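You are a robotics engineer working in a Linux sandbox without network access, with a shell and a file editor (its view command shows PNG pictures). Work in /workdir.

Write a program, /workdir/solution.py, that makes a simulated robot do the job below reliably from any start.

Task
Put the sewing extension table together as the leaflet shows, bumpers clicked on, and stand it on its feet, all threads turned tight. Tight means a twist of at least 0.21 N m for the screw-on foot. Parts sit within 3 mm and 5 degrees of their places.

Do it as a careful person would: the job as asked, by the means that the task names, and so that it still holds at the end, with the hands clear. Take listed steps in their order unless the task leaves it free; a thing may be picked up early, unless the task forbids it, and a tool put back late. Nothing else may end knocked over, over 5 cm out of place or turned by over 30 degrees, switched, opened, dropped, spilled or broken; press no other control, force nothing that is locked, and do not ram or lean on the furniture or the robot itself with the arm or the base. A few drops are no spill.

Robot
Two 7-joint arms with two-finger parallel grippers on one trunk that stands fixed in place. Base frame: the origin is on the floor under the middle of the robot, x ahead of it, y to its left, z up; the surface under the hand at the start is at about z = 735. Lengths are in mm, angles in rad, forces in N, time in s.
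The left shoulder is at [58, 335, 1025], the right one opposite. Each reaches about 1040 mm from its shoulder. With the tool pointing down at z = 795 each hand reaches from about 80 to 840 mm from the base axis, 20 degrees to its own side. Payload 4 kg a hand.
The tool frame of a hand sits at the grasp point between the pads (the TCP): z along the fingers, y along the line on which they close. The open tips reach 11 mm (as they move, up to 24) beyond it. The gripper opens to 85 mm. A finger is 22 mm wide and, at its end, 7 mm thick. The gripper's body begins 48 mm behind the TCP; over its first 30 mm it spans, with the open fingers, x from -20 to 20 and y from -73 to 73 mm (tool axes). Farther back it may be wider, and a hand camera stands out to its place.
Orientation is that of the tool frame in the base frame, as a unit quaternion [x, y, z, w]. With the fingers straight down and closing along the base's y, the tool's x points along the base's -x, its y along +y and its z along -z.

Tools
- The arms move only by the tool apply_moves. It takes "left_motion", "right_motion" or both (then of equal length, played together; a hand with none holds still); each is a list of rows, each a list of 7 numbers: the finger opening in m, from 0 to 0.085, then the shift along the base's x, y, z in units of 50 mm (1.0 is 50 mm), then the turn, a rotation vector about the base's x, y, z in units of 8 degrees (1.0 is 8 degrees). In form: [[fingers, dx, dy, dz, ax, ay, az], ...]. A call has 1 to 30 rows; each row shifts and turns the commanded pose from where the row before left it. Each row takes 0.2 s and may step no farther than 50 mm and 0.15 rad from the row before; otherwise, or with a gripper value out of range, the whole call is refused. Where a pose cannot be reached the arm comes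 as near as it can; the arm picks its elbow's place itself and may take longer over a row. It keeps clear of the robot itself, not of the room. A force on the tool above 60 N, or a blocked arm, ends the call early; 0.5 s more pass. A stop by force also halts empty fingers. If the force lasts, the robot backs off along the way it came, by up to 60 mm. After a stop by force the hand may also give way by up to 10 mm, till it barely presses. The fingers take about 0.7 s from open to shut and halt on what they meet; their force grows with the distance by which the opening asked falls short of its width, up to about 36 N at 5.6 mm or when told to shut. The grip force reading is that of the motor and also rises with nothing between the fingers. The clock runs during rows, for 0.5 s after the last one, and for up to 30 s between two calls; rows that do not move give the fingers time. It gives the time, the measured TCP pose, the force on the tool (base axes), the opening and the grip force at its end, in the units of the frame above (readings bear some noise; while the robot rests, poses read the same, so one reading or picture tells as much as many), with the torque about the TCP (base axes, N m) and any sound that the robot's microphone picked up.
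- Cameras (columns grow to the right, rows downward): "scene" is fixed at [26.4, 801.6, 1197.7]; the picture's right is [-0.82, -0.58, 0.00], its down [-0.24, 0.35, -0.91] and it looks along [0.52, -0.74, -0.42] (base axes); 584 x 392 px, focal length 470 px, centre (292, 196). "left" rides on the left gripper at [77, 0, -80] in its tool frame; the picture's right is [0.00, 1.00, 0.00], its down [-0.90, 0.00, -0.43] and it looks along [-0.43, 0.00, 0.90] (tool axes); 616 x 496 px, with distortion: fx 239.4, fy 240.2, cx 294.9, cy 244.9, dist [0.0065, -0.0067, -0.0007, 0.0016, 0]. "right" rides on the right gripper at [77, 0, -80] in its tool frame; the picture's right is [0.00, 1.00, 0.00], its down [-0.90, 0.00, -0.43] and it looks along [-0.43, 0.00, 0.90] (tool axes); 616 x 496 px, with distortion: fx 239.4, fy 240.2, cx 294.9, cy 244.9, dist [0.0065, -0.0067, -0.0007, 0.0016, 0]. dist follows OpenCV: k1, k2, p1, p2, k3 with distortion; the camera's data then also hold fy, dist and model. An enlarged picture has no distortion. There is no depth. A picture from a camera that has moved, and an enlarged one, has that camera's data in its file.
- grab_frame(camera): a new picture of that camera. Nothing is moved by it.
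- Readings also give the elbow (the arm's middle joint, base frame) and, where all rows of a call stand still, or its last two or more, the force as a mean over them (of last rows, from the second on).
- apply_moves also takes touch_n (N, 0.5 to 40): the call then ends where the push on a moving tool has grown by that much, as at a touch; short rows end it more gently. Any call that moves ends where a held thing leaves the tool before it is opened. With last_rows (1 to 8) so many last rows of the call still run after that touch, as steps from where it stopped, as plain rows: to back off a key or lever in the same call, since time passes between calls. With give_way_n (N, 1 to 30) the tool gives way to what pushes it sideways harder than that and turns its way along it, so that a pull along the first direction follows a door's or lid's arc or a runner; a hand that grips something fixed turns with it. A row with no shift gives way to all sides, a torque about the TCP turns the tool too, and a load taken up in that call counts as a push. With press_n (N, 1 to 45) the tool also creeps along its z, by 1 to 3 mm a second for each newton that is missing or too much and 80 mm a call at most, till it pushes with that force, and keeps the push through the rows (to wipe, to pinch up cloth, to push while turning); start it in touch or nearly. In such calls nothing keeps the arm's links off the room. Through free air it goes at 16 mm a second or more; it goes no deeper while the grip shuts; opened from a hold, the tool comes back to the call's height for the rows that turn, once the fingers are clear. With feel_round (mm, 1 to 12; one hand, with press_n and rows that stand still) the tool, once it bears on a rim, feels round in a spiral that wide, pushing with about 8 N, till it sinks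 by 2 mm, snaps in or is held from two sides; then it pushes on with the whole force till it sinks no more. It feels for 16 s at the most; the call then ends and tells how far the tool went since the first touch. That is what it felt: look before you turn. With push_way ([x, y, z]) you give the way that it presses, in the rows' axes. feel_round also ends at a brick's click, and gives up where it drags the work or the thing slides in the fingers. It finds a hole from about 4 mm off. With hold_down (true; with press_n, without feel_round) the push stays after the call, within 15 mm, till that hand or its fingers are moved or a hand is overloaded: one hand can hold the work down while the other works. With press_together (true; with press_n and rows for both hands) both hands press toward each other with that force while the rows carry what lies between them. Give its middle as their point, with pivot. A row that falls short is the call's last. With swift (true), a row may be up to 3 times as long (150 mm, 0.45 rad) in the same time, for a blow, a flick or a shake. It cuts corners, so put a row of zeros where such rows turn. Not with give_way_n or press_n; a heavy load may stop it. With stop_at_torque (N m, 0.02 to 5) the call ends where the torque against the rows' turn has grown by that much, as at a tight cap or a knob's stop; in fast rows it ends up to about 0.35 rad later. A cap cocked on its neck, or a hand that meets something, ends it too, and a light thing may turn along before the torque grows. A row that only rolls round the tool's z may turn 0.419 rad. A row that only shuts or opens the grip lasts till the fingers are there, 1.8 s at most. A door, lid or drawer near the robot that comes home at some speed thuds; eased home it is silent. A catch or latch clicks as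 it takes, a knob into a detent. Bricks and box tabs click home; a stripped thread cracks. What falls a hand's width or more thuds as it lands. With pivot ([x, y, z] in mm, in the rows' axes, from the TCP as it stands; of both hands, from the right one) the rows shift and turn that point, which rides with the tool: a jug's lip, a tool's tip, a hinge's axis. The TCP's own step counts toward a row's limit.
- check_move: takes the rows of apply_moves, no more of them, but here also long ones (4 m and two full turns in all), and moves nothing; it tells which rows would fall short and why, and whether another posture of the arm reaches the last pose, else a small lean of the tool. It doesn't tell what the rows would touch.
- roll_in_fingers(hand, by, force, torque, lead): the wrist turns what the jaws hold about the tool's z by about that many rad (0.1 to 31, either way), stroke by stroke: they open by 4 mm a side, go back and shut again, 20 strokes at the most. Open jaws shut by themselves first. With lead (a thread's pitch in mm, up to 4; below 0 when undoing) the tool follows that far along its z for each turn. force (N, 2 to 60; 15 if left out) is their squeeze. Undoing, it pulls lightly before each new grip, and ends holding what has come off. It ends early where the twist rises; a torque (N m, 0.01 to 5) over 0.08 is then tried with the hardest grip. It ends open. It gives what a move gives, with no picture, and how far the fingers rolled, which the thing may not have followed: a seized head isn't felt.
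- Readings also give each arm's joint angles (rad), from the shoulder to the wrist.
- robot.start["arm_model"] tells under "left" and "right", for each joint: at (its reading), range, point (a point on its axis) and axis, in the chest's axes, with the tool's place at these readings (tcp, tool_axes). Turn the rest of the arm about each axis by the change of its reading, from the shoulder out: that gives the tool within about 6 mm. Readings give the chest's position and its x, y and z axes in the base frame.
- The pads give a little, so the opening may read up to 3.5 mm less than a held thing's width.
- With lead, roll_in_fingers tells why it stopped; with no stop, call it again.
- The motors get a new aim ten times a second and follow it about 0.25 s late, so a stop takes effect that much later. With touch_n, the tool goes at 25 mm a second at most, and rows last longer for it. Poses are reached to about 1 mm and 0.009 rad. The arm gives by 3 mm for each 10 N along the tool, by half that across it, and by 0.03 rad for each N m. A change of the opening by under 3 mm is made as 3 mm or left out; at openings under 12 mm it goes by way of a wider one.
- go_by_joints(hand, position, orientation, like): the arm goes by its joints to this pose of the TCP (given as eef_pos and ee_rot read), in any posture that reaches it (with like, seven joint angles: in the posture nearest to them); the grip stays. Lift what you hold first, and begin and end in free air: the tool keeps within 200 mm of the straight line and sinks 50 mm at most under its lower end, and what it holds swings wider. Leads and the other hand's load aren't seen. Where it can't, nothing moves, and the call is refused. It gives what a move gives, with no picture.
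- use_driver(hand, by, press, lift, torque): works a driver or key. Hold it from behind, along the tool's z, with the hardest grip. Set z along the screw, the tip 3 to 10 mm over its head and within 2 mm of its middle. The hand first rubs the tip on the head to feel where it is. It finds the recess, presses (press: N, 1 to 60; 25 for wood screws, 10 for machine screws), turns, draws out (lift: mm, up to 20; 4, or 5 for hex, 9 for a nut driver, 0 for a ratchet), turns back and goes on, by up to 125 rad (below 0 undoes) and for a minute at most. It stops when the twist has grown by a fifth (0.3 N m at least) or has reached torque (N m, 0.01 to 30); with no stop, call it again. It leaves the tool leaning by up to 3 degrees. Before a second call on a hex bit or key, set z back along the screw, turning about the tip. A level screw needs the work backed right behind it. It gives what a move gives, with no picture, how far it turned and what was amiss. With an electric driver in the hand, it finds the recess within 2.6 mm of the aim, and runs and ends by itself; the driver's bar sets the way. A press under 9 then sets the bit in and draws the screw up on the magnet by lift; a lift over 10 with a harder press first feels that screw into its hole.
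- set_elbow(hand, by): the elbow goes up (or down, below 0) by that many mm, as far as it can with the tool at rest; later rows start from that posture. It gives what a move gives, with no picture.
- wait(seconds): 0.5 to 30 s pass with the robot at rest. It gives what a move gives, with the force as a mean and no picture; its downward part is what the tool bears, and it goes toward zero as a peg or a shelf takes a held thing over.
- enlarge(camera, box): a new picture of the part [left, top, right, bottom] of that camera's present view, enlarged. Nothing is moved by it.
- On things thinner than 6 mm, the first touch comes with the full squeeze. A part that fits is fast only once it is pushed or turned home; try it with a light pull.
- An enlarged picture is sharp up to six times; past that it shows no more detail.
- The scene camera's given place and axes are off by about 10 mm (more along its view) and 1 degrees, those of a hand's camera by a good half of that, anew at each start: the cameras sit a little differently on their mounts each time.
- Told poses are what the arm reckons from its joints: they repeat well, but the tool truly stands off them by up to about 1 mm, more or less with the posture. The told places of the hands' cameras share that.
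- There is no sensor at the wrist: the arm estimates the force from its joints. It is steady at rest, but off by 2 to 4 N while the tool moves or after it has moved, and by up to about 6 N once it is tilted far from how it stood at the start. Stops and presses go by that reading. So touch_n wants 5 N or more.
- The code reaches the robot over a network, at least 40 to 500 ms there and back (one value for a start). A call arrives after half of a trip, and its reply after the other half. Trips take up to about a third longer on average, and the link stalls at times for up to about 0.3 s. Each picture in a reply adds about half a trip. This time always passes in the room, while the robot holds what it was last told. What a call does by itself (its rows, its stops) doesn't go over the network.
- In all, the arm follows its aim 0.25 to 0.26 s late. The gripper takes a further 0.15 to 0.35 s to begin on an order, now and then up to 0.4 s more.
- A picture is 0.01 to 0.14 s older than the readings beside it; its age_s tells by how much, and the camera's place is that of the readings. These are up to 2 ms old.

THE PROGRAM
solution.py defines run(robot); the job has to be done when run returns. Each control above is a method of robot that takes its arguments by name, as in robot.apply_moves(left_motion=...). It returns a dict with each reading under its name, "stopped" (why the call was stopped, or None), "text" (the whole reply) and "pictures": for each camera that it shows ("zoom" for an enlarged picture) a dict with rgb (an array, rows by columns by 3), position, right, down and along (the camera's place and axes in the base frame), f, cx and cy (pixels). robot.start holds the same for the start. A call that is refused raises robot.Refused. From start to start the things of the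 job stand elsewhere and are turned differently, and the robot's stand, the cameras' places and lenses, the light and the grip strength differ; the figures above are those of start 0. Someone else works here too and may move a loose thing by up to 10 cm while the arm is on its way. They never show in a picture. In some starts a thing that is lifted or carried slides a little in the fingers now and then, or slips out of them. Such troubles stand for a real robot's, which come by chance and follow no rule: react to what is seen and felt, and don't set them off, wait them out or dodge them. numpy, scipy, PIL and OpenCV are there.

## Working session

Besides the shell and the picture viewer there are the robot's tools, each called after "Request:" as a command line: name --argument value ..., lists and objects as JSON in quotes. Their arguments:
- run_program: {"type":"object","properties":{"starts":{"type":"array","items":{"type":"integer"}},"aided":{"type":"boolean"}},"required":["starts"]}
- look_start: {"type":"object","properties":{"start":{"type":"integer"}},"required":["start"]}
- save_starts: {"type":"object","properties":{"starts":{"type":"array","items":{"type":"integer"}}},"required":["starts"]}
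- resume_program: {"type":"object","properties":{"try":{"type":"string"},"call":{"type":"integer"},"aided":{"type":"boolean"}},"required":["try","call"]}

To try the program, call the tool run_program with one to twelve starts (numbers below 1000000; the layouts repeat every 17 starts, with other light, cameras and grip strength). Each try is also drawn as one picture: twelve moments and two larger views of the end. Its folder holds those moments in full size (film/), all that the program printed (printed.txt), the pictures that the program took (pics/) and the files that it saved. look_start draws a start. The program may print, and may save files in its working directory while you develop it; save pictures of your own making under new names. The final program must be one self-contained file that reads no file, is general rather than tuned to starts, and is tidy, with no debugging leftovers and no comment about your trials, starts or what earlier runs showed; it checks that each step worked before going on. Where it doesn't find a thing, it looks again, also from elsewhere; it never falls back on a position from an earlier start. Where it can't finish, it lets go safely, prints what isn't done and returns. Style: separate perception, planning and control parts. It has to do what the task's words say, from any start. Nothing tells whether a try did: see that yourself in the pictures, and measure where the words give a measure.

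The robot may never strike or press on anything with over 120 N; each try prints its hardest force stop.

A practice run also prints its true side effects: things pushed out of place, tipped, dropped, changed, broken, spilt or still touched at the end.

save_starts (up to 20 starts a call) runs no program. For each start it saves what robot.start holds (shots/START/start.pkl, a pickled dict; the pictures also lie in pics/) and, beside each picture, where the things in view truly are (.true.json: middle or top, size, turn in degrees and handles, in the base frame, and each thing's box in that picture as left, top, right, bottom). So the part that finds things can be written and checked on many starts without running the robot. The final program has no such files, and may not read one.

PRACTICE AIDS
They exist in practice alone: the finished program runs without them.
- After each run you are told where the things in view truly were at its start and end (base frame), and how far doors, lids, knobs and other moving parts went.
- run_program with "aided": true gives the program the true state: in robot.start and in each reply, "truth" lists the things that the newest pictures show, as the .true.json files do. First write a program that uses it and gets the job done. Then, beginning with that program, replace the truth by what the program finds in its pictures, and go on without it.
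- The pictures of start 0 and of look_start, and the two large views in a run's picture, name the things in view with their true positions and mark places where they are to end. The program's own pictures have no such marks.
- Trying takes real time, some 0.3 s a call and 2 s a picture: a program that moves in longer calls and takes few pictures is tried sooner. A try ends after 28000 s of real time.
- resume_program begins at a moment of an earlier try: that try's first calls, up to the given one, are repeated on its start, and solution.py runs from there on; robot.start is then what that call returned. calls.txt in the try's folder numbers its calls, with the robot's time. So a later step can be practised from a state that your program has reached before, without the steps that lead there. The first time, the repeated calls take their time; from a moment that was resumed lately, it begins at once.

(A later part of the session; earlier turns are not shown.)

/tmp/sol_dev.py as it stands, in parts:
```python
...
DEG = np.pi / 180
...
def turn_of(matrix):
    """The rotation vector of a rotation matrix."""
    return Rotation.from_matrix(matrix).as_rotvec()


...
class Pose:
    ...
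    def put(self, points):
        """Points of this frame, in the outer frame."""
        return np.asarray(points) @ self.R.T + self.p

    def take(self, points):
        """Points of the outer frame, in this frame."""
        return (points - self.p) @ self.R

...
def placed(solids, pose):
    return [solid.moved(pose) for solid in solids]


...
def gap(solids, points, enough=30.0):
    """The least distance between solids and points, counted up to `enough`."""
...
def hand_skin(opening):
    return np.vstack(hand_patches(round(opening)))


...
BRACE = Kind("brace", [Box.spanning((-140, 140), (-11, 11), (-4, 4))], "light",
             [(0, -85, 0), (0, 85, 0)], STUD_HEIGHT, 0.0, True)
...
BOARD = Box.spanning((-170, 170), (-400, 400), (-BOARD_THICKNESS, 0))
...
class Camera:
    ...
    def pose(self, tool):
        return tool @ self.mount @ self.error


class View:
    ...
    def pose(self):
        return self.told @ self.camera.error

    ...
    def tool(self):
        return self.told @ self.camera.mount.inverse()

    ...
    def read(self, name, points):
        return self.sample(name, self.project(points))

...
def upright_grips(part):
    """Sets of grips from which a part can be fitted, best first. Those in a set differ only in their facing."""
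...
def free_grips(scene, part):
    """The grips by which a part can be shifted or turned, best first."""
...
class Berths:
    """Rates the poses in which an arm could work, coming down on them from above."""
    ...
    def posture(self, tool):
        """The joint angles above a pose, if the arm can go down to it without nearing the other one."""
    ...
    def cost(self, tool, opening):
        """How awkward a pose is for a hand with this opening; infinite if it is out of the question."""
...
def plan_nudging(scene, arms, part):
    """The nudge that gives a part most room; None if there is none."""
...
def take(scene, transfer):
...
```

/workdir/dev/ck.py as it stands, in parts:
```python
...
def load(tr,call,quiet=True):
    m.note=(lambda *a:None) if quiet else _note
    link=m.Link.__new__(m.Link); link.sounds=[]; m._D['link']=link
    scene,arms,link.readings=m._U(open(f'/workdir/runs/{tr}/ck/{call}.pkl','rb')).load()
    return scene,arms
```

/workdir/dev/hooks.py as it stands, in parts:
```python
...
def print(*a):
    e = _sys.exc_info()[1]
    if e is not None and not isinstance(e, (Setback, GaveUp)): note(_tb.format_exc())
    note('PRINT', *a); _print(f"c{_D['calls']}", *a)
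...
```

```bash
cd /workdir && cat dev/src/44_handling.py dev/src/50_job.py
```

```text
# ======================================================================================
# Control: handling parts
# ======================================================================================

HOVER = 5.0         # between a part and the tip of its stud or pin, while it is lined up
LINED_UP = 0.6      # how far it may then be off to the side
ENTERED = 3.5       # how far it has to sink before it counts as being on
SEATED = 6.0        # how far above its seat a part may be let go
MOST_SLIDE = {BUMPER: 1.5, BRACE: 3.0, LEG: 1.5, FOOT: 1.8}
PROBES = np.vstack([np.zeros((2, 3)), 0.7 * circle(4), 1.5 * circle(7)])
IN_HAND = (3, 0.3, 3, 0.003, 0.1, 0.003)


def go_above(scene, arm, tool):
    above = carry_pose(scene, tool, arm.skin())
    now = arm.pose
    if length(above.p - now.p) > 40 or length(turn_of(above.R @ now.R.T)) > 0.3:
        travel(scene, arm, above)
    elif arm.move(above):
        raise Setback(f"the {arm.side} hand was stopped on its way")


def descend(arm, tool, gentle=6.0):
    """Goes down to a pose, feeling its way, the last of it slowly. Gives how far above it the tool ends."""
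    now = arm.pose
    turning = tool.shifted(Z * min(gentle, max(now.p[2] - tool.p[2], 0)))
    arm.play(arm.rows(now, turning, pace=20) + arm.rows(turning, tool, pace=1.6), touch_n=TOUCH)
    return arm.pose.p[2] - tool.p[2]


def look_at_load(arm):
    """The held part's pose in the tool frame, as the hand's camera shows it."""
    part = arm.load.grip.part
    view = arm.look() if arm.load.part.kind is BRACE else arm.look(arm.pose.put(part.p), 34)
    fit = locate_load(arm.load.part.kind, part, view, IN_HAND)
    note("in hand", fit)
    return fit.pose


def holds(arm):
    return abs(arm.opening - arm.load.grip.width + 1) < 4


def let_go(scene, arm, opening):
    arm.set_fingers(opening)
    if arm.load:
        scene.held.remove(arm.load.part.kind)
    arm.load = None


def take(scene, transfer):
    arm, part, grip = transfer.arm, transfer.part, transfer.grip
    get_ready(scene, arm, grip.opening)
    go_above(scene, arm, grip.tool)
    if descend(arm, grip.tool, gentle=3) > 1.5:
        raise Setback(f"the fingers met something on their way to the {part.kind.name}")
    missed_by = arm.look().tool.take(grip.tool.p)
    grip.part = grip.part.shifted(missed_by * (1, 0, 1))
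    arm.set_fingers(0)
    arm.load = transfer
    scene.loose.remove(part)
    scene.held.append(part.kind)
    note("taken", missed_by, arm.opening)
    if not holds(arm):
        let_go(scene, arm, grip.opening)
        raise Setback(f"the fingers missed the {part.kind.name}")
    transfer.first_sight = look_at_load(arm)
    rise(scene, arm)


def push(scene, nudge):
    arm = nudge.arm
    get_ready(scene, arm, 0)
    go_above(scene, arm, nudge.start)
    if descend(arm, nudge.start, gentle=3) < 1.5:
        arm.shift(nudge.shift, pace=3, touch_n=TOUCH)
        arm.shift(-3 * unit(nudge.shift))
    rise(scene, arm)


def check_load(arm):
    """Makes sure that the part is still in the fingers. One that has slid is no longer fitted directly."""
    transfer = arm.load
    kind = transfer.part.kind
    if not holds(arm):
        raise Setback(f"the {kind.name} slipped out of the fingers")
    if transfer.direct:
        slide = apparent_shift(kind, arm.camera, transfer.first_sight, look_at_load(arm))
        note("slide", slide)
        if slide > MOST_SLIDE[kind]:
            transfer.direct = False
            raise Setback(f"the {kind.name} slid in the fingers")


def set_down(scene, arm):
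    transfer = arm.load
    kind, tool = transfer.part.kind, plan_setting_down(scene, transfer)
    if tool is None:
        raise Setback(f"no room to set the {kind.name} down")
    transfer.direct = False
    go_above(scene, arm, tool)
    check_load(arm)
    if descend(arm, tool.shifted(-4 * Z), gentle=12) > 20:
        raise Setback(f"the {kind.name} met something on its way down")
    pose = tool @ transfer.grip.part
    let_go(scene, arm, transfer.grip.opening)
    if kind.reversible and abs(pose.z[2]) > 0.9:
        pose = Pose(pose.p, axes(Z, pose.x))
    scene.loose.append(Part(kind, pose))
    rise(scene, arm)


def line_up(scene, arm, facing):
    """Brings the held part just above the tip of its stud or pin. Gives the tool's pose at the seat."""
    seat, grip = arm.load.seat, arm.load.grip
    lift = (seat.approach + HOVER) * Z
    if descend(arm, seated_tool(scene, seat, scene.top.R @ facing, grip.part).shifted(lift), gentle=0) > 2:
        raise Setback(f"the {seat.kind.name} met something above its seat")
    points = grip.part.put(seat.kind.skin)
    for _ in range(4):
        tool = glance_at_top(scene, arm)
        seated = seated_tool(scene, seat, scene.top.R @ facing, grip.part)
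        miss = length(level(seated.put(points) - tool.put(points))).max()
        note("line up", miss, seated.p + lift - tool.p)
        if miss < LINED_UP:
            break
        arm.play(arm.rows(tool, seated.at_height(tool.p[2])))
    return seated


def lower(arm, height, pace, touch):
    """Goes straight down to a height, or till it touches."""
    arm.play(arm.rows(arm.pose, arm.pose.at_height(height), pace), touch_n=touch)
    return arm.pose.p[2]


def feel_on(arm, aim, sinks):
    """Feels round a pose till the held part sinks that far below it. Gives whether it did."""
    for count, probe in enumerate(PROBES):
        if count:
            arm.move(arm.pose.at_height(aim.p[2] + 3))
            arm.move(aim.shifted(probe + 3 * Z))
        depth = aim.p[2] - lower(arm, aim.p[2] - 6, 1.5, TOUCH)
        note("probe", probe, depth, arm.pose.p - aim.p)
        if depth > sinks:
            return True
    return False


def slip_on(arm, seat, seated):
    """Lowers the held part on to its seat, as far as it goes without being driven. Gives whether it got there."""
    if not feel_on(arm, seated.shifted(seat.approach * Z), -2.5 if seat.kind is FOOT else ENTERED):
        return False
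    if seat.kind is FOOT:       # its thread stops it at the very tip
        return True
    height = seated.p[2]
    for touch in (TOUCH, TOUCH, 2 * TOUCH):
        if arm.pose.p[2] > height + SEATED and lower(arm, height + 3, 20, touch) > height + 2 * SEATED:
            feel_on(arm, seated.at_height(arm.pose.p[2]), ENTERED)      # it has caught on the stud's shoulder
        elif lower(arm, height - 2, 1.3, touch) < height + SEATED:
            return True
    return False


def mount(scene, arm):
    """Puts the held part on its seat, and makes sure that it sits there."""
    transfer = arm.load
    seat, tool = transfer.seat, plan_mounting(scene, transfer)
    if tool is None:
        transfer.direct = False
        raise Setback(f"the {arm.side} hand cannot put the {seat.kind.name} on its seat")
    facing = (tool @ transfer.grip.part).x @ scene.top.R
    go_above(scene, arm, tool)
    sight_top(scene, arm)
    seated = line_up(scene, arm, facing)
    check_load(arm)
    arm.link.sounds.clear()
    if not (slip_on(arm, seat, seated) and holds(arm)):
        raise Setback(f"the {seat.kind.name} did not go on")
    note("slip on", arm.pose.p - seated.p, arm.reading("ft_force"))
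    if seat.kind is FOOT:
        start_thread(scene, arm, seat)
    let_go(scene, arm, transfer.grip.opening)
    seat.filled, seat.presses = True, 0
    if seat.kind is BUMPER:
        click_on(scene, arm, seat)
    leave_seat(scene, arm, seat)


def leave_seat(scene, arm, seat):
    """Lifts the hand off a fitted part, and makes sure that the part has stayed."""
    rise(scene, arm)
    if not check_seat(scene, arm, seat):
        seat.filled = False
        raise Setback(f"the {seat.kind.name} does not show on its seat")


def has_clicked(arm):
    return any("snap" in sound or "click" in sound for sound in arm.link.sounds)


def click_on(scene, arm, seat):
    """Presses the bumper under the hand with the shut fingers, harder each time, till it clicks."""
    tool = arm.pose.at_height(scene.top.p[2] + BUMPER.height + tip_reach(0))
    if not has_clicked(arm):
        arm.move(tool.shifted((BUMPER.drive + 6) * Z))
        arm.set_fingers(0)
        descend(arm, tool.shifted(-3 * Z), gentle=12)
    for force in (25, 35, 45):
        if not has_clicked(arm):
            arm.play([arm.row()] * 10, press_n=force)
            note("press", force, arm.pose.p - tool.p, arm.reading("ft_force"))
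    if not has_clicked(arm):
        arm.shift(-20 * Z, pace=2)
        note("shove", arm.pose.p - tool.p, arm.reading("ft_force"))
    seat.home, seat.presses = has_clicked(arm), seat.presses + 1


def press_again(scene, arms, seat):
    """Goes back to a bumper that sits on its pin without having clicked."""
    arm, facing = plan_pressing(scene, arms, seat)
    if arm is None:
        raise Setback("no hand can reach the bumper")
    get_ready(scene, arm, BUMPER.width + 2 * SLACKS[0])
    go_above(scene, arm, over_bumper(scene, seat, facing))
    sight_top(scene, arm)
    if descend(arm, over_bumper(scene, seat, facing), gentle=0) > 2:
        raise Setback("the fingers met something on their way to a bumper")
    arm.link.sounds.clear()
    click_on(scene, arm, seat)
    leave_seat(scene, arm, seat)
# ======================================================================================
# The job
# ======================================================================================

MOST_SETBACKS, MOST_STEPS, MOST_PRESSES = 30, 120, 3


def make_room(scene, arms, kind):
    """Pushes a part of a kind, or else one that lies next to it, into the open, if that can be done."""
    wanted = [part for part in scene.loose if part.kind is kind]
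    beside = [part for part in scene.loose if part.kind is not kind
              and any(gap(part.solids(), other.pose.put(kind.skin)) < 25 for other in wanted)]
    for part in wanted + beside:
        nudge = plan_nudging(scene, arms, part)
        if nudge is not None:
            push(scene, nudge)
            return


def fetch(scene, arms, kind):
    """Takes up the next part of a kind, after a close look at it with the hand that takes it."""
    transfer, examiners = plan_next(scene, arms, kind), []
    if transfer is None:
        make_room(scene, arms, kind)
        raise Setback(f"no {kind.name} was found that a hand can take")
    while transfer is not None and transfer.arm not in examiners:
        inspect(scene, transfer)
        examiners.append(transfer.arm)
        seats = [transfer.seat] + [seat for seat in scene.open_seats(kind) if seat is not transfer.seat]
        transfer = plan_for(scene, arms, transfer.part, seats)
    if transfer is not None:
        take(scene, transfer)


def next_step(scene, arms):
    """Does the next thing that the leaflet asks for. Gives whether there was one."""
    for arm in arms:
        if arm.load:
            park(scene, arm.other)
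            (mount if arm.load.direct and arm.load.failures < 2 else set_down)(scene, arm)
            return True
    for seat in scene.seats:
        if seat.kind is BUMPER and seat.filled and not seat.home and seat.presses < MOST_PRESSES:
            press_again(scene, arms, seat)
            return True
    for kind in KINDS:
        if scene.open_seats(kind):
            fetch(scene, arms, kind)
            return True
    for seat in scene.seats:
        if seat.kind is FOOT and not seat.home:
            screw_home(scene, arms, seat)
            return True
    if not is_on_its_feet(scene.top):
        turn_over(scene, arms)
        return True
    return False


def back_off(scene, arms):
    """Frees the hands of everything but a part that they carry, and lifts them clear."""
    arms[0].link.call("wait", seconds=1.5)
    for arm in arms:
        if arm.load and holds(arm):
            arm.load.failures += 1
        else:
            let_go(scene, arm, max(arm.opening + 8, 40))
        rise(scene, arm)


def finish(scene, arms):
    setbacks, stale = 0, False
    for _ in range(MOST_STEPS):
        try:
            if stale and all(arm.load is None or arm.load.failures % 3 == 0 for arm in arms):
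                look_round(scene, arms)
                stale = False
            checkpoint(scene, arms)
            if not next_step(scene, arms):
                return
        except (Setback, ValueError) as setback:     # the latter from pictures that no shape can be fitted to
            print(f"Trying again: {setback}.")
            setbacks, stale = setbacks + 1, True
            if setbacks > MOST_SETBACKS:
                raise GaveUp(f"too many setbacks, the last being that {setback}") from None
            back_off(scene, arms)
    raise GaveUp("it took too many steps")


def stand_down(scene, arms):
    """Puts down whatever the hands still hold, and takes them clear."""
    for arm in arms:
        with contextlib.suppress(Setback):
            if arm.load and holds(arm):
                set_down(scene, arm)
        if arm.load and holds(arm):
            lower(arm, BENCH_HEIGHT, 20, TOUCH)
        let_go(scene, arm, max(arm.opening + 8, 40))
        rise(scene, arm)
    for arm in arms:
        with contextlib.suppress(Setback):
            park(scene, arm)


def left_to_do(scene):
    """What is missing from the job, in words."""
    faults = []
    for kind in KINDS:
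        seats = [seat for seat in scene.seats if seat.kind is kind]
        counts = {"fitted": sum(not seat.filled for seat in seats),
                  "driven home": sum(seat.filled and not seat.home for seat in seats) if kind.drive else 0}
        faults += [f"{kind.name} not {state} ({count} of {len(seats)})" for state, count in counts.items() if count]
    if scene.top is None or not is_on_its_feet(scene.top):
        faults.append("the table does not stand on its feet")
    return faults


def run(robot):
    scene, arms = Scene(), make_arms(robot)
    try:
        find_workplace(scene, arms)
        finish(scene, arms)
    except Exception as reason:     # whatever went wrong, the hands have to let go safely
        print(f"Giving up: {reason}.")
    stand_down(scene, arms)
    faults = left_to_do(scene)
    print(f"Not done: {'; '.join(faults)}." if faults else "Done: the table is put together and stands on its feet.")
```

```bash
cd /workdir && cat dev/src/32_grips.py dev/src/34_transfers.py
```

```text
# ======================================================================================
# Planning: grips
# ======================================================================================

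FLOOR_ROOM = 1.5        # left between the finger tips and what lies under them
SLACKS = (8.0, 4.0)     # left between each open finger and the part
MOST_LEAN = 61 * DEG
GRIP_DEPTH = {BUMPER: 5.0, BRACE: 2.4, LEG: 4.0, FOOT: 6.9}     # of the finger tips below the middle


@dataclass
class Grip:
    tool: Pose          # where the tool takes the part
    part: Pose          # the part in the tool frame
    width: float        # between the pads
    slack: float
    up: np.ndarray      # the direction in the part's frame that points up when it is let go
    turns_left: int = 0
    cost: float = 0.0

    @property
    def opening(self):
        return self.width + 2 * self.slack


def is_ready(part):
    """Whether a part stands as it will be fitted."""
    return angle_between(part.pose.z, Z) < 4 * DEG


def facings(kind, frame):
    """The ways in which an upright part's x may point within a frame without changing its look."""
    return [frame.x, -frame.x] if kind is BRACE else circle(24)


def upright_grips(part):
    """Sets of grips from which a part can be fitted, best first. Those in a set differ only in their facing."""
    kind = part.kind
    # A brace is held a little off its middle, so that the hand's camera sees the hole at its front.
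    for slack, offset in itertools.product(SLACKS, (30, 50, 0, -30) if kind is BRACE else (0,)):
        tool = downward((offset, 0, tip_reach(kind.width) - GRIP_DEPTH[kind]), X)
        yield [Grip(Pose(part.pose.p, axes(Z, facing)) @ tool, tool.inverse(), kind.width, slack, Z)
               for facing in facings(kind, part.pose)]


def grip_frames(part):
    """Ways to come at a part: a pose of the part that looks like its own, the tool's axes in it, and a cost."""
    pose = part.pose
    if part.kind is BRACE:
        rolls, leans = (0, 8, -8, 15, -15), (0, 15, -15)
        for sign, offset, roll, lean in itertools.product((-1, 1), range(-90, 91, 30), rolls, leans):
            frame = downward(offset * X, sign * X).turned(roll * DEG * X).turned(lean * DEG * Y)
            yield pose, frame, abs(offset) / 15 + abs(roll) / 6 + abs(lean) / 10
        return
    if abs(pose.z[2]) > np.cos(6 * DEG):
        ways = [(Pose(pose.p, axes(pose.z, facing)), Y) for facing in circle(16)]
    else:
        ways = [(Pose(pose.p, axes(pose.z, Z)), across) for across in (Y, -Y, Z, -Z)[:4 if abs(pose.z[2]) < 0.2 else 2]]
    leans = np.array([0, 15, -15, 31, -31, 38, -38, 45, -45, 52, -52]) * DEG
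    for (pose, across), lean in itertools.product(ways, leans):
        down = np.cross(across, np.cross(across, Z @ pose.R))
        yield pose, Pose(R=axes(down, np.cross(across, down))).turned(lean * across), 4 * abs(lean) + 5 * lean ** 4


def resting_ups(kind, across):
    """The directions in a part's frame that may point up when it is set down from a grip.

    Each comes with the number of quarter turns that the part then still needs.
    """
    if kind is BRACE:
        return [(np.cross(X, across) * np.sign(across[1]), 0)]
    lying = [(X, 1), (-X, 1)]
    return lying if abs(across[2]) > 0.5 else [(Z, 0), (-Z, 0 if kind.reversible else 2)] + lying


def extent(kind, way):
    """How far a part reaches from its middle along a direction of its frame."""
    return (kind.skin @ way).max()


def contact_points(kind, frame):
    """For each pad, the points of a part on which it can bear, in a frame with the tool's axes."""
    body = kind.solids[0]
    if kind is BRACE:
        return frame.take(np.array([[(frame.p[0], y, z) for z in spread(-3.5, 3.5, 0.5)] for y in (-11, 11)]))
    if abs(frame.y[2]) > 0.5:
        return frame.take(np.vstack([share * body.half[0] * circle(16) for share in (0.6, 0.85)]))[None]
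    return frame.take(body.pose.put(np.clip(spread(-1, 1, 0.05) * body.half[2], -9, 9)[:, None] * Z))[None]


def deepest_grip(kind, frame, floors, width, slack):
    """Slides the tool from a frame at the part to where its pads cover most while its tips clear the floors.

    All is in the part's frame. Gives the tool's pose and the share of a full hold.
    """
    alongs = [0.0] if kind is BRACE else spread(-12, 12, 1.5)
    along, depth = (grid.reshape(-1, 1, 1) for grid in np.meshgrid(alongs, spread(-8, 12, 0.5)))
    tips = along * X + depth * Z
    corners = np.array([(x, sign * y, 0) for x in (-PAD_HALF_WIDTH, 0, PAD_HALF_WIDTH) for sign in (-1, 1)
                        for y in (width / 2, width / 2 + 7, width / 2 + slack + 7)])
    clear = clearance(floors, frame.put(tips + corners)).min(axis=1) >= FLOOR_ROOM
    contacts = contact_points(kind, frame)
    inside = np.minimum(PAD_HALF_WIDTH - abs(contacts[..., 0] - along), depth - contacts[..., 2])
    hold = np.clip(inside / 2, 0, 1).mean(axis=2).min(axis=1) * clear
    best = np.argmax(hold - 0.004 * abs(along).ravel())
    return Pose(frame.put(tips[best, 0] - tip_reach(width) * Z), frame.R), hold[best]


def free_grips(scene, part):
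    """The grips by which a part can be shifted or turned, best first."""
    kind, grips = part.kind, []
    for pose, frame, cost in grip_frames(part):
        width, floors = 2 * extent(kind, frame.y), placed(scene.surfaces(), pose.inverse())
        for (up, turns_left), slack in itertools.product(resting_ups(kind, frame.y), SLACKS):
            last_lean = angle_between(-frame.z, up)
            if last_lean > MOST_LEAN:
                continue
            last_floor = Box.spanning((-300, 300), (-300, 300), (-50, 0)).moved(resting_frame(kind, up, frame.y))
            tool, hold = deepest_grip(kind, frame, floors + [last_floor], width, slack)
            if hold > 0.25 and gap([last_floor], tool.put(hand_skin(width + 2 * slack))) > 0.5:
                grips.append(Grip(pose @ tool, tool.inverse(), width, slack, up, turns_left,
                                  cost + 12 * (1 - hold) - 0.5 * slack + 5 * last_lean ** 4))
    return sorted(grips, key=lambda grip: (grip.turns_left, grip.cost))


def resting_frame(kind, up, across):
    """The floor's frame in that of a part which rests with a direction up."""
    return Pose(-up * extent(kind, -up), axes(up, across))
# ======================================================================================
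# Planning: which hand takes which part where
# ======================================================================================

EASY_RADIUS = 470.0     # the distance from its shoulder at which a hand works best
LONGEST_NUDGE = 50.0
SPARE_GRIPS = 3         # how many ways there have to be to turn a part on from where it is set down


@dataclass
class Transfer:
    """The carrying of one part by one hand."""

    arm: "Arm"
    part: Part
    grip: Grip
    seat: Seat
    direct: bool        # whether the part goes straight on to its seat, or is set down first
    receiver: "Arm"     # the arm that is to fit it
    first_sight: Pose = None
    failures: int = 0


class Berths:
    """Rates the poses in which an arm could work, coming down on them from above."""

    def __init__(self, scene, arm, but=None, other_joints=None):
        self.scene, self.arm = scene, arm
        self.things, self.surfaces = scene.things(but) + scene.keep_off() + [TRUNK], scene.surfaces()
        self.other_joints = arm.other.chain.reach(park_pose(scene, arm.other)) if other_joints is None else other_joints

    def posture(self, tool):
        """The joint angles above a pose, if the arm can go down to it without nearing the other one."""
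        chain = self.arm.chain
        low = chain.reach(tool)
        high = None if low is None else chain.reach(carry_pose(self.scene, tool, hand_skin(30)))
        if high is None or abs(high - low).max() > 0.7:
            return None
        return high if min(arm_gap(self.arm, joints, self.other_joints) for joints in (low, high)) > 15 else None

    def cost(self, tool, opening):
        """How awkward a pose is for a hand with this opening; infinite if it is out of the question."""
        joints = self.posture(tool)
        if joints is None:
            return np.inf
        points = tool.put(hand_skin(opening))
        room = min(gap(self.things, points + rise * Z) for rise in (0, 15, 35, 70))
        if room < 2.5 or gap(self.surfaces, points) < 0.5:
            return np.inf
        return 40 / room + 0.5 * abs(joints - self.arm.joints)[4:].sum() + (strain(self.arm, tool.p) / 150) ** 2

    def best(self, tools, opening, extra=lambda tool: 0.0):
        """The least awkward of some poses; None if none will do."""
        costs = [self.cost(tool, opening) for tool in tools]
        costs = [cost + extra(tool) if cost < np.inf else cost for cost, tool in zip(costs, tools)]
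        return tools[int(np.argmin(costs))] if min(costs, default=np.inf) < np.inf else None


def strain(arm, point):
    """How far a point lies from where an arm works best."""
    return abs(length(level(point - arm.chain.shoulder)) - EASY_RADIUS)


def awkwardness(scene, arm, part, seat):
    return strain(arm, part.pose.p) ** 4 + strain(arm, scene.top.put(seat.pose.p)) ** 4


def seated_tool(scene, seat, facing, part_in_tool):
    """The tool's pose when a held part is in its seat with its x toward `facing`."""
    return Pose(scene.top.put(seat.pose.p), axes(Z, facing)) @ part_in_tool.inverse()


def plan_mounting(scene, transfer):
    """The tool's pose in which a part is best put on its seat; None if there is none."""
    seat, grip, berths = transfer.seat, transfer.grip, Berths(scene, transfer.arm, but=transfer.part)
    tools = [seated_tool(scene, seat, facing, grip.part) for facing in facings(seat.kind, scene.top)]
    if seat.kind is FOOT:
        tools = [tool for tool in tools if berths.posture(tool) is not None]
        rolls = {tool: free_roll(berths, tool, transfer.arm.chain.reach(tool), grip.opening) for tool in tools}
        return berths.best([tool for tool in tools if rolls[tool] > 2], grip.opening, lambda tool: -10 * rolls[tool])
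    return berths.best(tools, grip.opening, lambda tool: -tool.x @ unit(level(scene.top.p - tool.p)))


def free_spots(scene, transfer):
    """Points on level floors with room round them, best for both arms of a transfer first."""
    grid = scene.board.put([(x, y, 0) for x in spread(-125, 125, 25) for y in spread(-350, 350, 25)])
    room = clearance(scene.things(but=transfer.part) + scene.keep_off(), grid + 10 * Z)
    costs = [max(strain(transfer.receiver, point) - 90, 0) + max(strain(transfer.arm, point) - 160, 0)
             + 0.03 * length(point - transfer.part.pose.p) + max(60 - length(point - transfer.part.pose.p), 0)
             - min(space, 120) for point, space in zip(grid, room)]
    for point in grid[np.argsort(costs)]:
        floors = [scene.floor_at(point + shift) for shift in (22 if transfer.part.kind is BRACE else 36) * circle(8)]
        if np.ptp(floors) < 0.5:
            yield level(point) + floors[0] * Z


def onward_tools(scene, part, turns_left):
    """The tool's poses, in a resting part's frame, for the grips that bring it a step nearer to upright."""
    grips = [grip for grip in free_grips(scene, part) if grip.turns_left < turns_left and grip.slack == SLACKS[0]]
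    return [(part.pose.inverse() @ grip.tool, grip.opening) for grip in grips]


def plan_setting_down(scene, transfer):
    """The tool's pose in which a part is best set down, so that it can be taken on; None if there is none."""
    kind, grip, onward = transfer.part.kind, transfer.grip, None
    giving, receiving, spare = (Berths(scene, arm, but=transfer.part)
                                for arm in (transfer.arm, transfer.receiver, transfer.receiver.other))
    resting = resting_frame(kind, grip.up, grip.part.R[1]).inverse()

    def can_be_taken(pose):
        if grip.turns_left == 0:
            return any(receiving.posture(downward(pose.p + 20 * Z, way)) is not None for way in (pose.x, -pose.x))
        ways = (True for tool, opening in onward for berths in (receiving, spare)
                if berths.cost(pose @ tool, opening) < np.inf)
        return sum(itertools.islice(ways, SPARE_GRIPS)) == SPARE_GRIPS

    for spot in itertools.islice(free_spots(scene, transfer), 60):
        options = []
        for facing in circle(12) @ scene.board.R.T:
            pose = Pose(spot, axes(Z, facing)) @ resting
            points = pose.put(kind.skin)
            if gap(giving.things, points) > 6 and gap(giving.surfaces, points) > -0.3:
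                options.append((giving.cost(pose @ grip.part.inverse(), grip.opening), pose))
        for cost, pose in sorted(options, key=lambda option: option[0]):
            if grip.turns_left and onward is None:
                onward = onward_tools(scene, Part(kind, pose), grip.turns_left)
            if cost < np.inf and can_be_taken(pose):
                return pose @ grip.part.inverse()
    return None


def plan_fitting(scene, arm, part, seat):
    """A transfer that takes a part straight to a seat; None if the arm cannot do that."""
    berths = Berths(scene, arm, but=part)
    for grips in upright_grips(part):
        costs = [berths.cost(grip.tool, grip.opening) for grip in grips]
        transfer = Transfer(arm, part, grips[int(np.argmin(costs))], seat, True, arm)
        if min(costs) < np.inf and plan_mounting(scene, transfer) is not None:
            return transfer
    return None


def receiver_for(scene, arms, part, seat):
    """The arm that is best able to put a part on a seat; None if neither is."""
    for arm in sorted(arms, key=lambda arm: strain(arm, scene.top.put(seat.pose.p))):
        if any(plan_mounting(scene, Transfer(arm, part, grips[0], seat, True, arm)) for grips in upright_grips(part)):
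            return arm
    return None


def plan_shifting(scene, arms, part, seat):
    """A transfer that turns a part toward upright, or takes it to a better place; None if there is none."""
    receiver = receiver_for(scene, (arms[0], arms[0].other), part, seat)
    if receiver is None:
        return None
    berths = [Berths(scene, arm, but=part) for arm in arms]
    for _, grips in itertools.groupby(free_grips(scene, part), key=lambda grip: grip.turns_left):
        options = [(grip.cost + each.cost(grip.tool, grip.opening),
                    Transfer(each.arm, part, grip, seat, False, receiver)) for grip in grips for each in berths]
        for cost, transfer in sorted(options, key=lambda option: option[0])[:6]:
            if cost < np.inf and plan_setting_down(scene, transfer) is not None:
                return transfer
    return None


def plan_for(scene, arms, part, seats):
    """The best transfer of one part by one of the arms, the first of the seats being preferred."""
    if is_ready(part):
        for seat in seats:
            for arm in sorted(arms, key=lambda arm: awkwardness(scene, arm, part, seat)):
                transfer = plan_fitting(scene, arm, part, seat)
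                if transfer:
                    return transfer
    return plan_shifting(scene, arms, part, seats[0])


def plan_next(scene, arms, kind):
    """The next transfer toward filling the seats of a kind; None if there is none."""
    parts, seats = [part for part in scene.loose if part.kind is kind], scene.open_seats(kind)
    costs = np.array([[min(awkwardness(scene, arm, part, seat) for arm in arms) for seat in seats]
                      for part in parts]).reshape(len(parts), len(seats))
    pairs = [(parts[i], seats[j]) for i, j in zip(*optimize.linear_sum_assignment(costs))]
    for part, seat in sorted(pairs, key=lambda pair: -pair[0].pose.p[1]):
        transfer = plan_for(scene, arms, part, [seat] + [other for other in seats if other is not seat])
        if transfer:
            return transfer
    return None


@dataclass
class Nudge:
    """A push with the shut fingers that takes a hemmed-in part into the open."""

    arm: "Arm"
    start: Pose
    shift: np.ndarray


def free_run(scene, part, way):
    """How far a part can be pushed along a level direction without meeting anything or leaving the board."""
    points, things = part.pose.put(part.kind.skin), scene.things(but=part) + scene.keep_off()
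    room = min(gap(things, points), 2) - 0.5
    bounds = np.maximum(abs(scene.board.take(part.pose.p)[:2]) + 3, BOARD_HALF - 25)
    for run in np.arange(0, LONGEST_NUDGE, 5):
        shift = (run + 5) * way
        if (gap(things, points + shift) < room or gap(scene.surfaces(), points + shift) < -2
                or np.any(abs(scene.board.take(part.pose.p + shift)[:2]) > bounds)):
            return run
    return LONGEST_NUDGE


def pushing_tools(scene, part, way, run):
    """Poses of the shut fingers just behind a part, from which they can push it along a level direction."""
    leans = np.vstack([0 * X, 18 * DEG * circle(4), 34 * DEG * circle(4)])
    for facing, lean in itertools.product(circle(4) @ axes(Z, way).T, leans):
        frame = axes(-Z, facing) @ turn(lean)
        tips = part.pose.p - way * (extent(part.kind, -way @ part.pose.R) + 11 + 4 * abs(facing @ way))
        floor = max(scene.floor_at(tips + shift + step * way) for shift in 13 * circle(4) for step in (0, run))
        tool = Pose(tips - tip_reach(0) * frame[:, 2], frame)
        tool = tool.shifted(Z * (floor + 2.5 - tool.put(hand_skin(0))[:, 2].min()))
        if floor < part.pose.p[2] - 2 and gap(part.solids(), tool.put(hand_skin(0))) > 1:
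            yield tool


def plan_nudging(scene, arms, part):
    """The nudge that gives a part most room; None if there is none."""
    options, berths = [], [Berths(scene, arm, but=part) for arm in arms]
    things, points = berths[0].things, part.pose.put(part.kind.skin)
    for way in circle(4) @ axes(Z, part.pose.x).T if part.kind is BRACE else circle(24):
        longest = free_run(scene, part, way)
        for tool in pushing_tools(scene, part, way, longest) if longest > 10 else ():
            hand = tool.put(hand_skin(0))
            runs = list(itertools.takewhile(lambda run: gap(things, hand + run * way) > 3, spread(0, longest, 10)))
            if len(runs) > 2:
                gain = gap(things, points + runs[-1] * way, 50) + 0.1 * runs[-1] - 10 * angle_between(tool.z, -Z)
                options.append((gain, tool, runs[-1] * way))
    for _, tool, shift in sorted(options, key=lambda option: -option[0]):
        for each in berths:
            if each.cost(tool, 0) + each.cost(tool.shifted(shift), 0) < np.inf:
                return Nudge(each.arm, tool, shift)
    return None
```

```bash
cd /workdir && cat dev/ck.py dev/runs.py && sed -n '/c34[0-9]/,/c37[0-9]/p' runs/030_start302/log.txt | cut -c1-220 | head -90; ls runs/030_start302/ck | sort -n | tr '\n' ' '
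```

```text
import sys,os,types; sys.path.insert(0,'/workdir/dev'); import build
os.chdir('/tmp')
m=build.load(['hooks']); globals().update({k:v for k,v in vars(m).items() if not k.startswith('__') and k!='print'})
import builtins
def _note(*a): builtins.print(' '.join(map(m._fmt,a)))
def load(tr,call,quiet=True):
    m.note=(lambda *a:None) if quiet else _note
    link=m.Link.__new__(m.Link); link.sounds=[]; m._D['link']=link
    scene,arms,link.readings=m._U(open(f'/workdir/runs/{tr}/ck/{call}.pkl','rb')).load()
    return scene,arms
"""loading views and checkpoints of a try"""
import sys,os; sys.path.insert(0,'/workdir/dev')
from data import *
def rview(t,n,cams=None):
    o=pickle.load(open(f'/workdir/runs/{t}/views/{n}.pkl','rb'))
    if cams is not None and o['side'] in cams: c=cams[o['side']]
    else:
        c=Camera.__new__(Camera); c.mount=Pose(*o['cam'][0]); c.error=Pose(*o['cam'][1]); c.white=o['cam'][2]
        if cams is not None: cams[o['side']]=c
    v=mkview(o,c); v.side=o['side']; v.by=o['by']; v.load=o['load']; return v
def nviews(t): return len(glob.glob(f'/workdir/runs/{t}/views/*.pkl'))
class _L: readings=None
class U(pickle.Unpickler):
    def persistent_load(s,i):
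        if i=='L': return _L
        return getattr(S,i[1:]) if i[0]=='C' else {k.name:k for k in KINDS}[i[1:]]
def cks(t): return sorted(int(os.path.basename(f)[:-4]) for f in glob.glob(f'/workdir/runs/{t}/ck/*.pkl'))
def ck(t,call):
    n=max(c for c in cks(t) if c<=call); r=U(open(f'/workdir/runs/{t}/ck/{n}.pkl','rb')).load()
    if len(r)>2: _L.readings=r[2]
    return r[:2]
def show(t,ns,out,cols=3,scale=1.0):
    vs=[rview(t,n) for n in ns]; montage([bgr(v) for v in vs],cols,f'/workdir/view/{out}.png',[f'{n} {v.side} {v.by}' for n,v in zip(ns,vs)],scale)
if __name__=='__main__':
    show(sys.argv[1],[int(x) for x in sys.argv[4:]],'v',int(sys.argv[2]),float(sys.argv[3]))
  645  749.7 c348 v119 top <[598.35 106.71 749.01] tilt [0. 0.] m0.97 c20.1 n1458 d0.17> [ 0.34  1.15 -0.33] 0.02
  674  749.7 c348 v119 list_loose_parts leg[ 587. -243.  767.] leg[ 604. -167.  767.] leg[479. 522. 767.] leg[589. 346. 767.] brace[744.  73. 737.] foot[ 661. -245.  752.] foot[ 555. -168.  753.] foot[669. 413. 753.] foo
  674  749.7 c348 v119 CHECKPOINT xx.o........
  675  749.7 c348 v119 plan_next left brace P[743.76  72.86 737.29] z[-0.05  0.    1.  ] yaw -98.32 shift [  0. -85.   4.] tool P[746.95 102.62 761.27] z[ 0.05 -0.   -1.  ] yaw -98.32 slack 8.0
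  689  779.0 c356 v122 examine P[742.47  72.12 738.94] z[-0. -0.  1.] yaw -98.40 moved [-1.28 -0.74  1.66]
  690  779.0 c356 v122 CHECKPOINT xx.o........
  690  779.0 c356 v122 plan_next None
  690  779.0 c356 v122 PRINT Trying again: no brace was found that a hand can take.
  724  834.7 c385 v133 top <[598.02 106.2  749.21] tilt [0. 0.] m0.99 c22.0 n1485 d0.16> [-0.33 -0.51  0.2 ] -0.04
  745  834.7 c385 v133 list_loose_parts leg[ 604. -167.  767.] leg[ 587. -243.  767.] leg[589. 346. 767.] leg[479. 522. 767.] brace[744.  73. 737.] foot[ 661. -245.  753.] foot[669. 413. 753.] foot[377. 233. 753.] foot[ 
  745  834.7 c385 v133 CHECKPOINT xx.o........
  746  834.7 c385 v133 plan_next left brace P[743.71  72.69 737.07] z[-0.05  0.    1.  ] yaw -98.38 shift [  0. -85.   4.] tool P[746.89 102.47 761.53] z[ 0.05 -0.   -1.  ] yaw -98.38 slack 8.0
  760  862.4 c393 v136 examine P[742.56  71.94 738.9 ] z[-0. -0.  1.] yaw -98.39 moved [-1.15 -0.75  1.83]
  761  862.4 c393 v136 CHECKPOINT xx.o........
  761  862.4 c393 v136 plan_next None
  761  862.4 c393 v136 PRINT Trying again: no brace was found that a hand can take.
  794  920.8 c423 v147 top <[597.93 105.65 749.72] tilt [0. 0.] m0.91 c19.2 n1409 d0.15> [-0.1  -0.55  0.51] 0.04
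  812  920.8 c423 v147 list_loose_parts leg[ 587. -244.  766.] leg[ 604. -168.  767.] leg[589. 346. 768.] leg[478. 522. 767.] brace[743.  73. 738.] foot[ 661. -246.  753.] foot[377. 233. 754.] foot[669. 413. 753.] foot[ 
  812  920.8 c423 v147 CHECKPOINT xx.o........
  812  920.8 c423 v147 plan_next left brace P[743.32  72.65 737.89] z[-0.04  0.    1.  ] yaw -98.37 shift [  0. -85.   4.] tool P[751.07 132.11 761.87] z[ 0.04 -0.   -1.  ] yaw -98.37 slack 8.0
  826  949.4 c431 v150 examine P[742.59  72.04 738.97] z[-0. -0.  1.] yaw -98.39 moved [-0.73 -0.61  1.08]
  826  949.4 c431 v150 CHECKPOINT xx.o........
  827  949.4 c431 v150 plan_next None
  827  949.4 c431 v150 PRINT Trying again: no brace was found that a hand can take.
  859 1006.0 c461 v161 top <[598.21 106.64 749.32] tilt [ 0. -0.] m0.99 c20.5 n1475 d0.17> [ 0.28  0.99 -0.4 ] -0.03
  891 1006.0 c461 v161 list_loose_parts leg[ 587. -243.  767.] leg[ 604. -167.  767.] leg[589. 346. 767.] leg[479. 522. 767.] brace[744.  73. 738.] foot[ 661. -245.  753.] foot[668. 412. 753.] foot[ 555. -168.  753.] foo
  891 1006.0 c461 v161 CHECKPOINT xx.o........
  891 1006.0 c461 v161 plan_next left brace P[743.57  72.76 737.73] z[-0.05  0.01  1.  ] yaw -98.36 shift [  0. -85.   4.] tool P[746.69 102.56 761.67] z[ 0.05 -0.01 -1.  ] yaw -98.36 slack 8.0
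  905 1034.6 c469 v164 examine P[742.45  72.24 739.32] z[-0. -0.  1.] yaw -98.40 moved [-1.12 -0.51  1.59]
  905 1034.6 c469 v164 CHECKPOINT xx.o........
  906 1034.6 c469 v164 plan_next None
  906 1034.6 c469 v164 PRINT Trying again: no brace was found that a hand can take.
  938 1092.3 c499 v175 top <[597.86 105.8  749.65] tilt [0. 0.] m0.92 c18.4 n1440 d0.15> [-0.35 -0.84  0.33] -0.01
  955 1092.3 c499 v175 list_loose_parts leg[479. 522. 767.] leg[ 587. -243.  767.] leg[ 604. -168.  767.] leg[589. 346. 768.] brace[743.  73. 738.] foot[669. 412. 753.] foot[ 661. -245.  753.] foot[377. 233. 753.] foot[ 
  955 1092.3 c499 v175 CHECKPOINT xx.o........
  956 1092.3 c499 v175 plan_next left brace P[743.49  72.6  737.58] z[-0.05  0.    1.  ] yaw -98.33 shift [  0. -85.   4.] tool P[746.63 102.4  762.02] z[ 0.05 -0.   -1.  ] yaw -98.33 slack 8.0
  970 1119.9 c507 v178 examine P[742.54  71.93 738.75] z[-0. -0.  1.] yaw -98.40 moved [-0.95 -0.68  1.17]
  970 1119.9 c507 v178 CHECKPOINT xx.o........
  970 1119.9 c507 v178 plan_next None
  970 1119.9 c507 v178 PRINT Trying again: no brace was found that a hand can take.
 1003 1180.0 c538 v189 top <[598.33 106.66 749.12] tilt [0. 0.] m0.96 c20.4 n1450 d0.17> [ 0.47  0.86 -0.53] 0.06
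 1021 1180.0 c538 v189 list_loose_parts leg[ 587. -243.  767.] leg[ 604. -168.  767.] leg[478. 522. 767.] leg[589. 346. 767.] brace[744.  73. 738.] foot[ 661. -245.  752.] foot[668. 412. 752.] foot[377. 232. 753.] foot[ 
 1021 1180.0 c538 v189 CHECKPOINT xx.o........
 1022 1180.0 c538 v189 plan_next left brace P[743.53  72.74 737.66] z[-0.04  0.    1.  ] yaw -98.33 shift [  0. -85.   4.] tool P[751.22 132.2  761.19] z[ 0.04 -0.   -1.  ] yaw -98.33 slack 8.0
 1035 1207.9 c546 v192 examine P[742.84  71.91 738.59] z[-0. -0.  1.] yaw -98.41 moved [-0.68 -0.83  0.93]
 1035 1207.9 c546 v192 CHECKPOINT xx.o........
 1036 1207.9 c546 v192 plan_next None
 1036 1207.9 c546 v192 PRINT Trying again: no brace was found that a hand can take.
 1036 1207.9 c546 v192 PRINT Giving up: stuck.
 1039 1216.0 c549 v192 PRINT Not done: brace not fitted (1 of 2); leg not fitted (4 of 4); foot not fitted (4 of 4); the table does not stand on its feet.
 1039 1216.0 c549 v192 END
66.pkl 80.pkl 84.pkl 97.pkl 102.pkl 115.pkl 148.pkl 162.pkl 177.pkl 193.pkl 222.pkl 238.pkl 271.pkl 284.pkl 302.pkl 314.pkl 348.pkl 356.pkl 385.pkl 393.pkl 423.pkl 431.pkl 461.pkl 469.pkl 499.pkl 507.pkl 538.pkl 546.pkl 
```

```bash
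cd /workdir && cat dev/src/42_looking.py
```

```text
# ======================================================================================
# Control: looking
# ======================================================================================

USUAL_MIDDLE = np.array([455.0, 75.0, LOOKOUT_HEIGHT])


def tour(scene, arm, poses):
    """Pictures from those of the poses that the arm can get to. It ends parked."""
    views = []
    for pose in poses:
        try:
            travel(scene, arm, pose)
        except Setback:
            continue
        views.append(arm.look())
    park(scene, arm)
    return views


def survey(scene, arms, middle, span=75):
    """Pictures of the whole work area."""
    for arm in arms:
        park(scene, arm)
    return [view for arm in arms for view in tour(scene, arm, survey_poses(scene, arm, middle, span))]


def take_stock(scene, arms, middle, views):
    """Lists the loose parts. Any that do not show are sought on their seats, and from over the board's edges."""
    scene.loose = []
    list_loose_parts(scene, views)
    seats = scene.top.put([seat.pose.p for seat in scene.seats])
    scene.loose = [part for part in scene.loose if length(seats - part.pose.p).min() > SEAT_TOLERANCE]
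    for seat in scene.seats:
        if not seat.filled and scene.missing(seat.kind):
            seat.filled = is_seated(scene, seat, views)
    if any(scene.missing(kind) for kind in KINDS):
        list_loose_parts(scene, survey(scene, arms, middle, span=BOARD_HALF[0]))


def measure_workplace(scene, arms, middle):
    """Finds the board, the top, the leaflet and the parts, and calibrates both hand cameras on the top."""
    views = survey(scene, arms, middle)
    board, top = find_board(views), find_top(views, BENCH_HEIGHT + BOARD_THICKNESS + PLATE)
    if min(board.match, top.match) < 0.05 or np.any(abs(board.pose.take(top.pose.p)[:2]) > WORK_AREA):
        raise Setback("the board and the top were not found")
    scene.board, scene.top = board.pose, top.pose
    scene.leaflet = leaflet_room(leaflet_pose(scene.board, 205, 0))
    tops, near_views = [], []
    for arm in arms:
        near = tour(scene, arm, calibration_poses(scene, arm))
        fit = calibrate(arm.camera, scene.top, near + [view for view in views if view.camera is arm.camera])
        if fit.match < 0.7:
            arm.camera.error = Pose()
            raise Setback(f"the {arm.side} camera could not be calibrated")
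        tops.append(fit.pose)
        near_views += near
    for view in views + near_views:
        view.channels.clear()
    scene.top = Pose(np.mean([top.p for top in tops], axis=0), axes(Z, tops[-1].x))
    board = fit_shape(BOARD_SHAPE, scene.board.at_height(scene.top.p[2] - PLATE), views, (14, 8, 4, 3), ON_A_FLOOR)
    note("board", board)
    if board.match < 0.25:
        raise Setback("the board was not found")
    scene.board = board.pose
    scene.leaflet = find_leaflet(scene.board, views + near_views) or scene.leaflet
    take_stock(scene, arms, scene.board.at_height(middle[2]).p, views)


def find_workplace(scene, arms):
    for shift in ((0, 0, 0), (50, 90, 30), (-40, -90, 30), (0, 0, 60)):
        try:
            return measure_workplace(scene, arms, USUAL_MIDDLE + shift)
        except Setback as setback:
            print(f"Looking again: {setback}.")
    raise GaveUp("the workplace was not made out")


def look_round(scene, arms):
    """Finds the top and the loose parts anew, from places that differ a little each time."""
    scene.surveys += 1
    height = max(LOOKOUT_HEIGHT, scene.clear_height() + 70)
    middle = scene.board.at_height(height).p + 25 * heading(2.4 * scene.surveys) - 15 * X
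    views = survey(scene, arms, middle)
    if not track_top(scene, views):
        raise Setback("the top was not found")
    take_stock(scene, arms, middle, views)


def track_top(scene, views, screens=(), leeway=5.0):
    """Brings the top's pose up to date. Given several views, it searches for a top that is not where it was."""
    screens = list(screens) + [solid for part in scene.loose for solid in part.solids()]
    top = locate_top(scene, scene.top, views, screens, leeway)
    if top is None and len(views) > 1:
        top = search_top(scene, views, screens)
    if top is not None:
        if is_on_its_face(top):
            scene.relevel(top.p[2] - PLATE - scene.board.p[2])
        scene.top = top
    return top is not None


def load_solids(arm, view):
    return placed(arm.load.part.kind.solids, view.tool @ arm.load.grip.part) if arm.load else []


def sight_top(scene, arm):
    """Measures the top from where the hand is and, if too little of it shows, also from farther up."""
    views, last, here = [arm.look()], scene.top, arm.pose
    if not track_top(scene, views, load_solids(arm, views[0])):
        arm.move(here.shifted(90 * Z))
        views.append(arm.look())
        arm.move(here)
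        if not track_top(scene, views, load_solids(arm, views[0]) + load_solids(arm, views[1])):
            raise Setback("the top is not in sight")
    if length(scene.top.put(TOP_SHAPE.points) - last.put(TOP_SHAPE.points)).max() > 15:
        raise Setback("the top has moved")
    return views[0]


def glance_at_top(scene, arm):
    """Refines the top's pose from close by, as far as its edges show. Gives the tool's pose at that moment."""
    view = arm.look()
    track_top(scene, [view], load_solids(arm, view), leeway=0.5)
    return view.tool


def inspect(scene, transfer):
    """Measures a loose part from close by, if possible with the hand that is to take it."""
    part, views = transfer.part, []
    for arm in (transfer.arm, transfer.arm.other):
        poses = plan_lookouts(scene, arm, transfer)
        if poses is not None:
            break
    else:
        raise Setback(f"the {part.kind.name} cannot be looked at")
    get_ready(scene, arm, transfer.grip.opening)
    travel(scene, arm, poses[0])
    for pose in poses:
        if pose is not poses[0] and arm.move(pose):
            raise Setback(f"the {arm.side} hand was stopped on its way")
        views.append(arm.look() if part.kind is BRACE else arm.look(part.pose.p, 45))
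    pose = examine(scene, part, views)
    if pose is None:
        scene.blanks.append(part.pose.p)
        scene.loose.remove(part)
        raise Setback(f"the {part.kind.name} is not where it was")
    sunk = gap(scene.surfaces(), pose.put(part.kind.skin))
    if abs(sunk) < 3:
        scene.relevel(sunk)
    part.pose = pose


def check_seat(scene, arm, seat):
    """Whether a part shows on its seat, from where the hand is or from beside that."""
    views = []
    for shift in (0, 50):
        if shift:
            arm.shift(shift * unit(level(scene.top.p - scene.top.put(seat.pose.p))))
        view = sight_top(scene, arm)
        views.append(view if seat.kind is BRACE else arm.look(scene.top.put(seat.pose.p), 40))
        if is_seated(scene, seat, views):
            return True
    return False
```

```bash
cd /workdir && cat > /tmp/p302.py <<'EOF'
exec(open('/workdir/dev/ck.py').read())
scene,arms=load('030_start302',356)
print('board',scene.board.p,turn_of(scene.board.R)/DEG,'leaflet',scene.leaflet.pose.p,scene.leaflet.half)
part=[p for p in scene.loose if p.kind is BRACE][0]
print(part.pose.p, part.pose.z, scene.board.take(part.pose.p))
print('gap leaflet',gap([scene.leaflet],part.pose.put(BRACE.skin)), 'gap board',gap(placed([BOARD],scene.board),part.pose.put(BRACE.skin)))
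for arm in arms:
    b=Berths(scene,arm,but=part)
    for grips in upright_grips(part):
        for g in grips:
            pts=g.tool.put(hand_skin(g.opening))
            print(arm.side,g.slack,np.round(g.tool.p),np.round(g.tool.x,1),'posture',b.posture(g.tool) is not None,'room',[round(min(gap([s],pts+r*Z) for r in (0,15,35,70)),1) for s in ([scene.leaflet])],round(min(gap(b.things,pts+r*Z) for r in (0,15,35,70)),1),'surf',round(gap(b.surfaces,pts),2))
fg=free_grips(scene,part); print(len(fg))
for arm in arms:
    b=Berths(scene,arm,but=part)
    print(arm.side,sum(b.cost(g.tool,g.opening)<np.inf for g in fg))
print(plan_nudging(scene,arms,part))
EOF
python3 /tmp/p302.py
```

```text
board [547.13 149.81 743.51] [0.   0.   0.07] leaflet [944.99 156.35 783.77] [103.  235.5 203.5]
[742.47  72.12 738.94] [-0. -0.  1.] [195.25 -77.92  -4.57]
gap leaflet 20.732396950002197 gap board -4.43247283122574
left 8.0 [738.  42. 760.] [-0.1 -1.   0. ] posture False room [np.float64(0.8)] 0.8 surf -3.34
left 8.0 [747. 102. 760.] [0.1 1.  0. ] posture False room [np.float64(4.1)] 4.1 surf 1.34
left 8.0 [735.  23. 760.] [-0.1 -1.   0. ] posture False room [np.float64(-0.3)] -0.3 surf -3.34
left 8.0 [750. 122. 760.] [0.1 1.  0. ] posture False room [np.float64(5.2)] 5.2 surf 1.34
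left 8.0 [742.  72. 760.] [-0.1 -1.   0. ] posture False room [np.float64(2.5)] 2.5 surf -2.09
left 8.0 [742.  72. 760.] [0.1 1.  0. ] posture False room [np.float64(2.5)] 2.5 surf -2.09
left 8.0 [747. 102. 760.] [-0.1 -1.   0. ] posture False room [np.float64(4.1)] 4.1 surf 1.34
left 8.0 [738.  42. 760.] [0.1 1.  0. ] posture False room [np.float64(0.8)] 0.8 surf -3.34
left 4.0 [738.  42. 760.] [-0.1 -1.   0. ] posture False room [np.float64(1.5)] 1.5 surf -2.54
left 4.0 [747. 102. 760.] [0.1 1.  0. ] posture False room [np.float64(4.8)] 4.8 surf 0.43
left 4.0 [735.  23. 760.] [-0.1 -1.   0. ] posture False room [np.float64(0.4)] 0.4 surf -3.07
left 4.0 [750. 122. 760.] [0.1 1.  0. ] posture False room [np.float64(5.9)] 5.9 surf 2.43
left 4.0 [742.  72. 760.] [-0.1 -1.   0. ] posture False room [np.float64(3.1)] 3.1 surf 0.43
left 4.0 [742.  72. 760.] [0.1 1.  0. ] posture False room [np.float64(3.1)] 3.1 surf 0.43
left 4.0 [747. 102. 760.] [-0.1 -1.   0. ] posture False room [np.float64(4.8)] 4.8 surf 0.43
left 4.0 [738.  42. 760.] [0.1 1.  0. ] posture False room [np.float64(1.5)] 1.5 surf -2.54
right 8.0 [738.  42. 760.] [-0.1 -1.   0. ] posture False room [np.float64(0.8)] 0.8 surf -3.34
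right 8.0 [747. 102. 760.] [0.1 1.  0. ] posture False room [np.float64(4.1)] 4.1 surf 1.34
right 8.0 [735.  23. 760.] [-0.1 -1.   0. ] posture False room [np.float64(-0.3)] -0.3 surf -3.34
right 8.0 [750. 122. 760.] [0.1 1.  0. ] posture False room [np.float64(5.2)] 5.2 surf 1.34
right 8.0 [742.  72. 760.] [-0.1 -1.   0. ] posture False room [np.float64(2.5)] 2.5 surf -2.09
right 8.0 [742.  72. 760.] [0.1 1.  0. ] posture False room [np.float64(2.5)] 2.5 surf -2.09
right 8.0 [747. 102. 760.] [-0.1 -1.   0. ] posture False room [np.float64(4.1)] 4.1 surf 1.34
right 8.0 [738.  42. 760.] [0.1 1.  0. ] posture False room [np.float64(0.8)] 0.8 surf -3.34
right 4.0 [738.  42. 760.] [-0.1 -1.   0. ] posture False room [np.float64(1.5)] 1.5 surf -2.54
right 4.0 [747. 102. 760.] [0.1 1.  0. ] posture False room [np.float64(4.8)] 4.8 surf 0.43
right 4.0 [735.  23. 760.] [-0.1 -1.   0. ] posture False room [np.float64(0.4)] 0.4 surf -3.07
right 4.0 [750. 122. 760.] [0.1 1.  0. ] posture False room [np.float64(5.9)] 5.9 surf 2.43
right 4.0 [742.  72. 760.] [-0.1 -1.   0. ] posture False room [np.float64(3.1)] 3.1 surf 0.43
right 4.0 [742.  72. 760.] [0.1 1.  0. ] posture False room [np.float64(3.1)] 3.1 surf 0.43
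right 4.0 [747. 102. 760.] [-0.1 -1.   0. ] posture False room [np.float64(4.8)] 4.8 surf 0.43
right 4.0 [738.  42. 760.] [0.1 1.  0. ] posture False room [np.float64(1.5)] 1.5 surf -2.54
42
left 0
right 0
None
```

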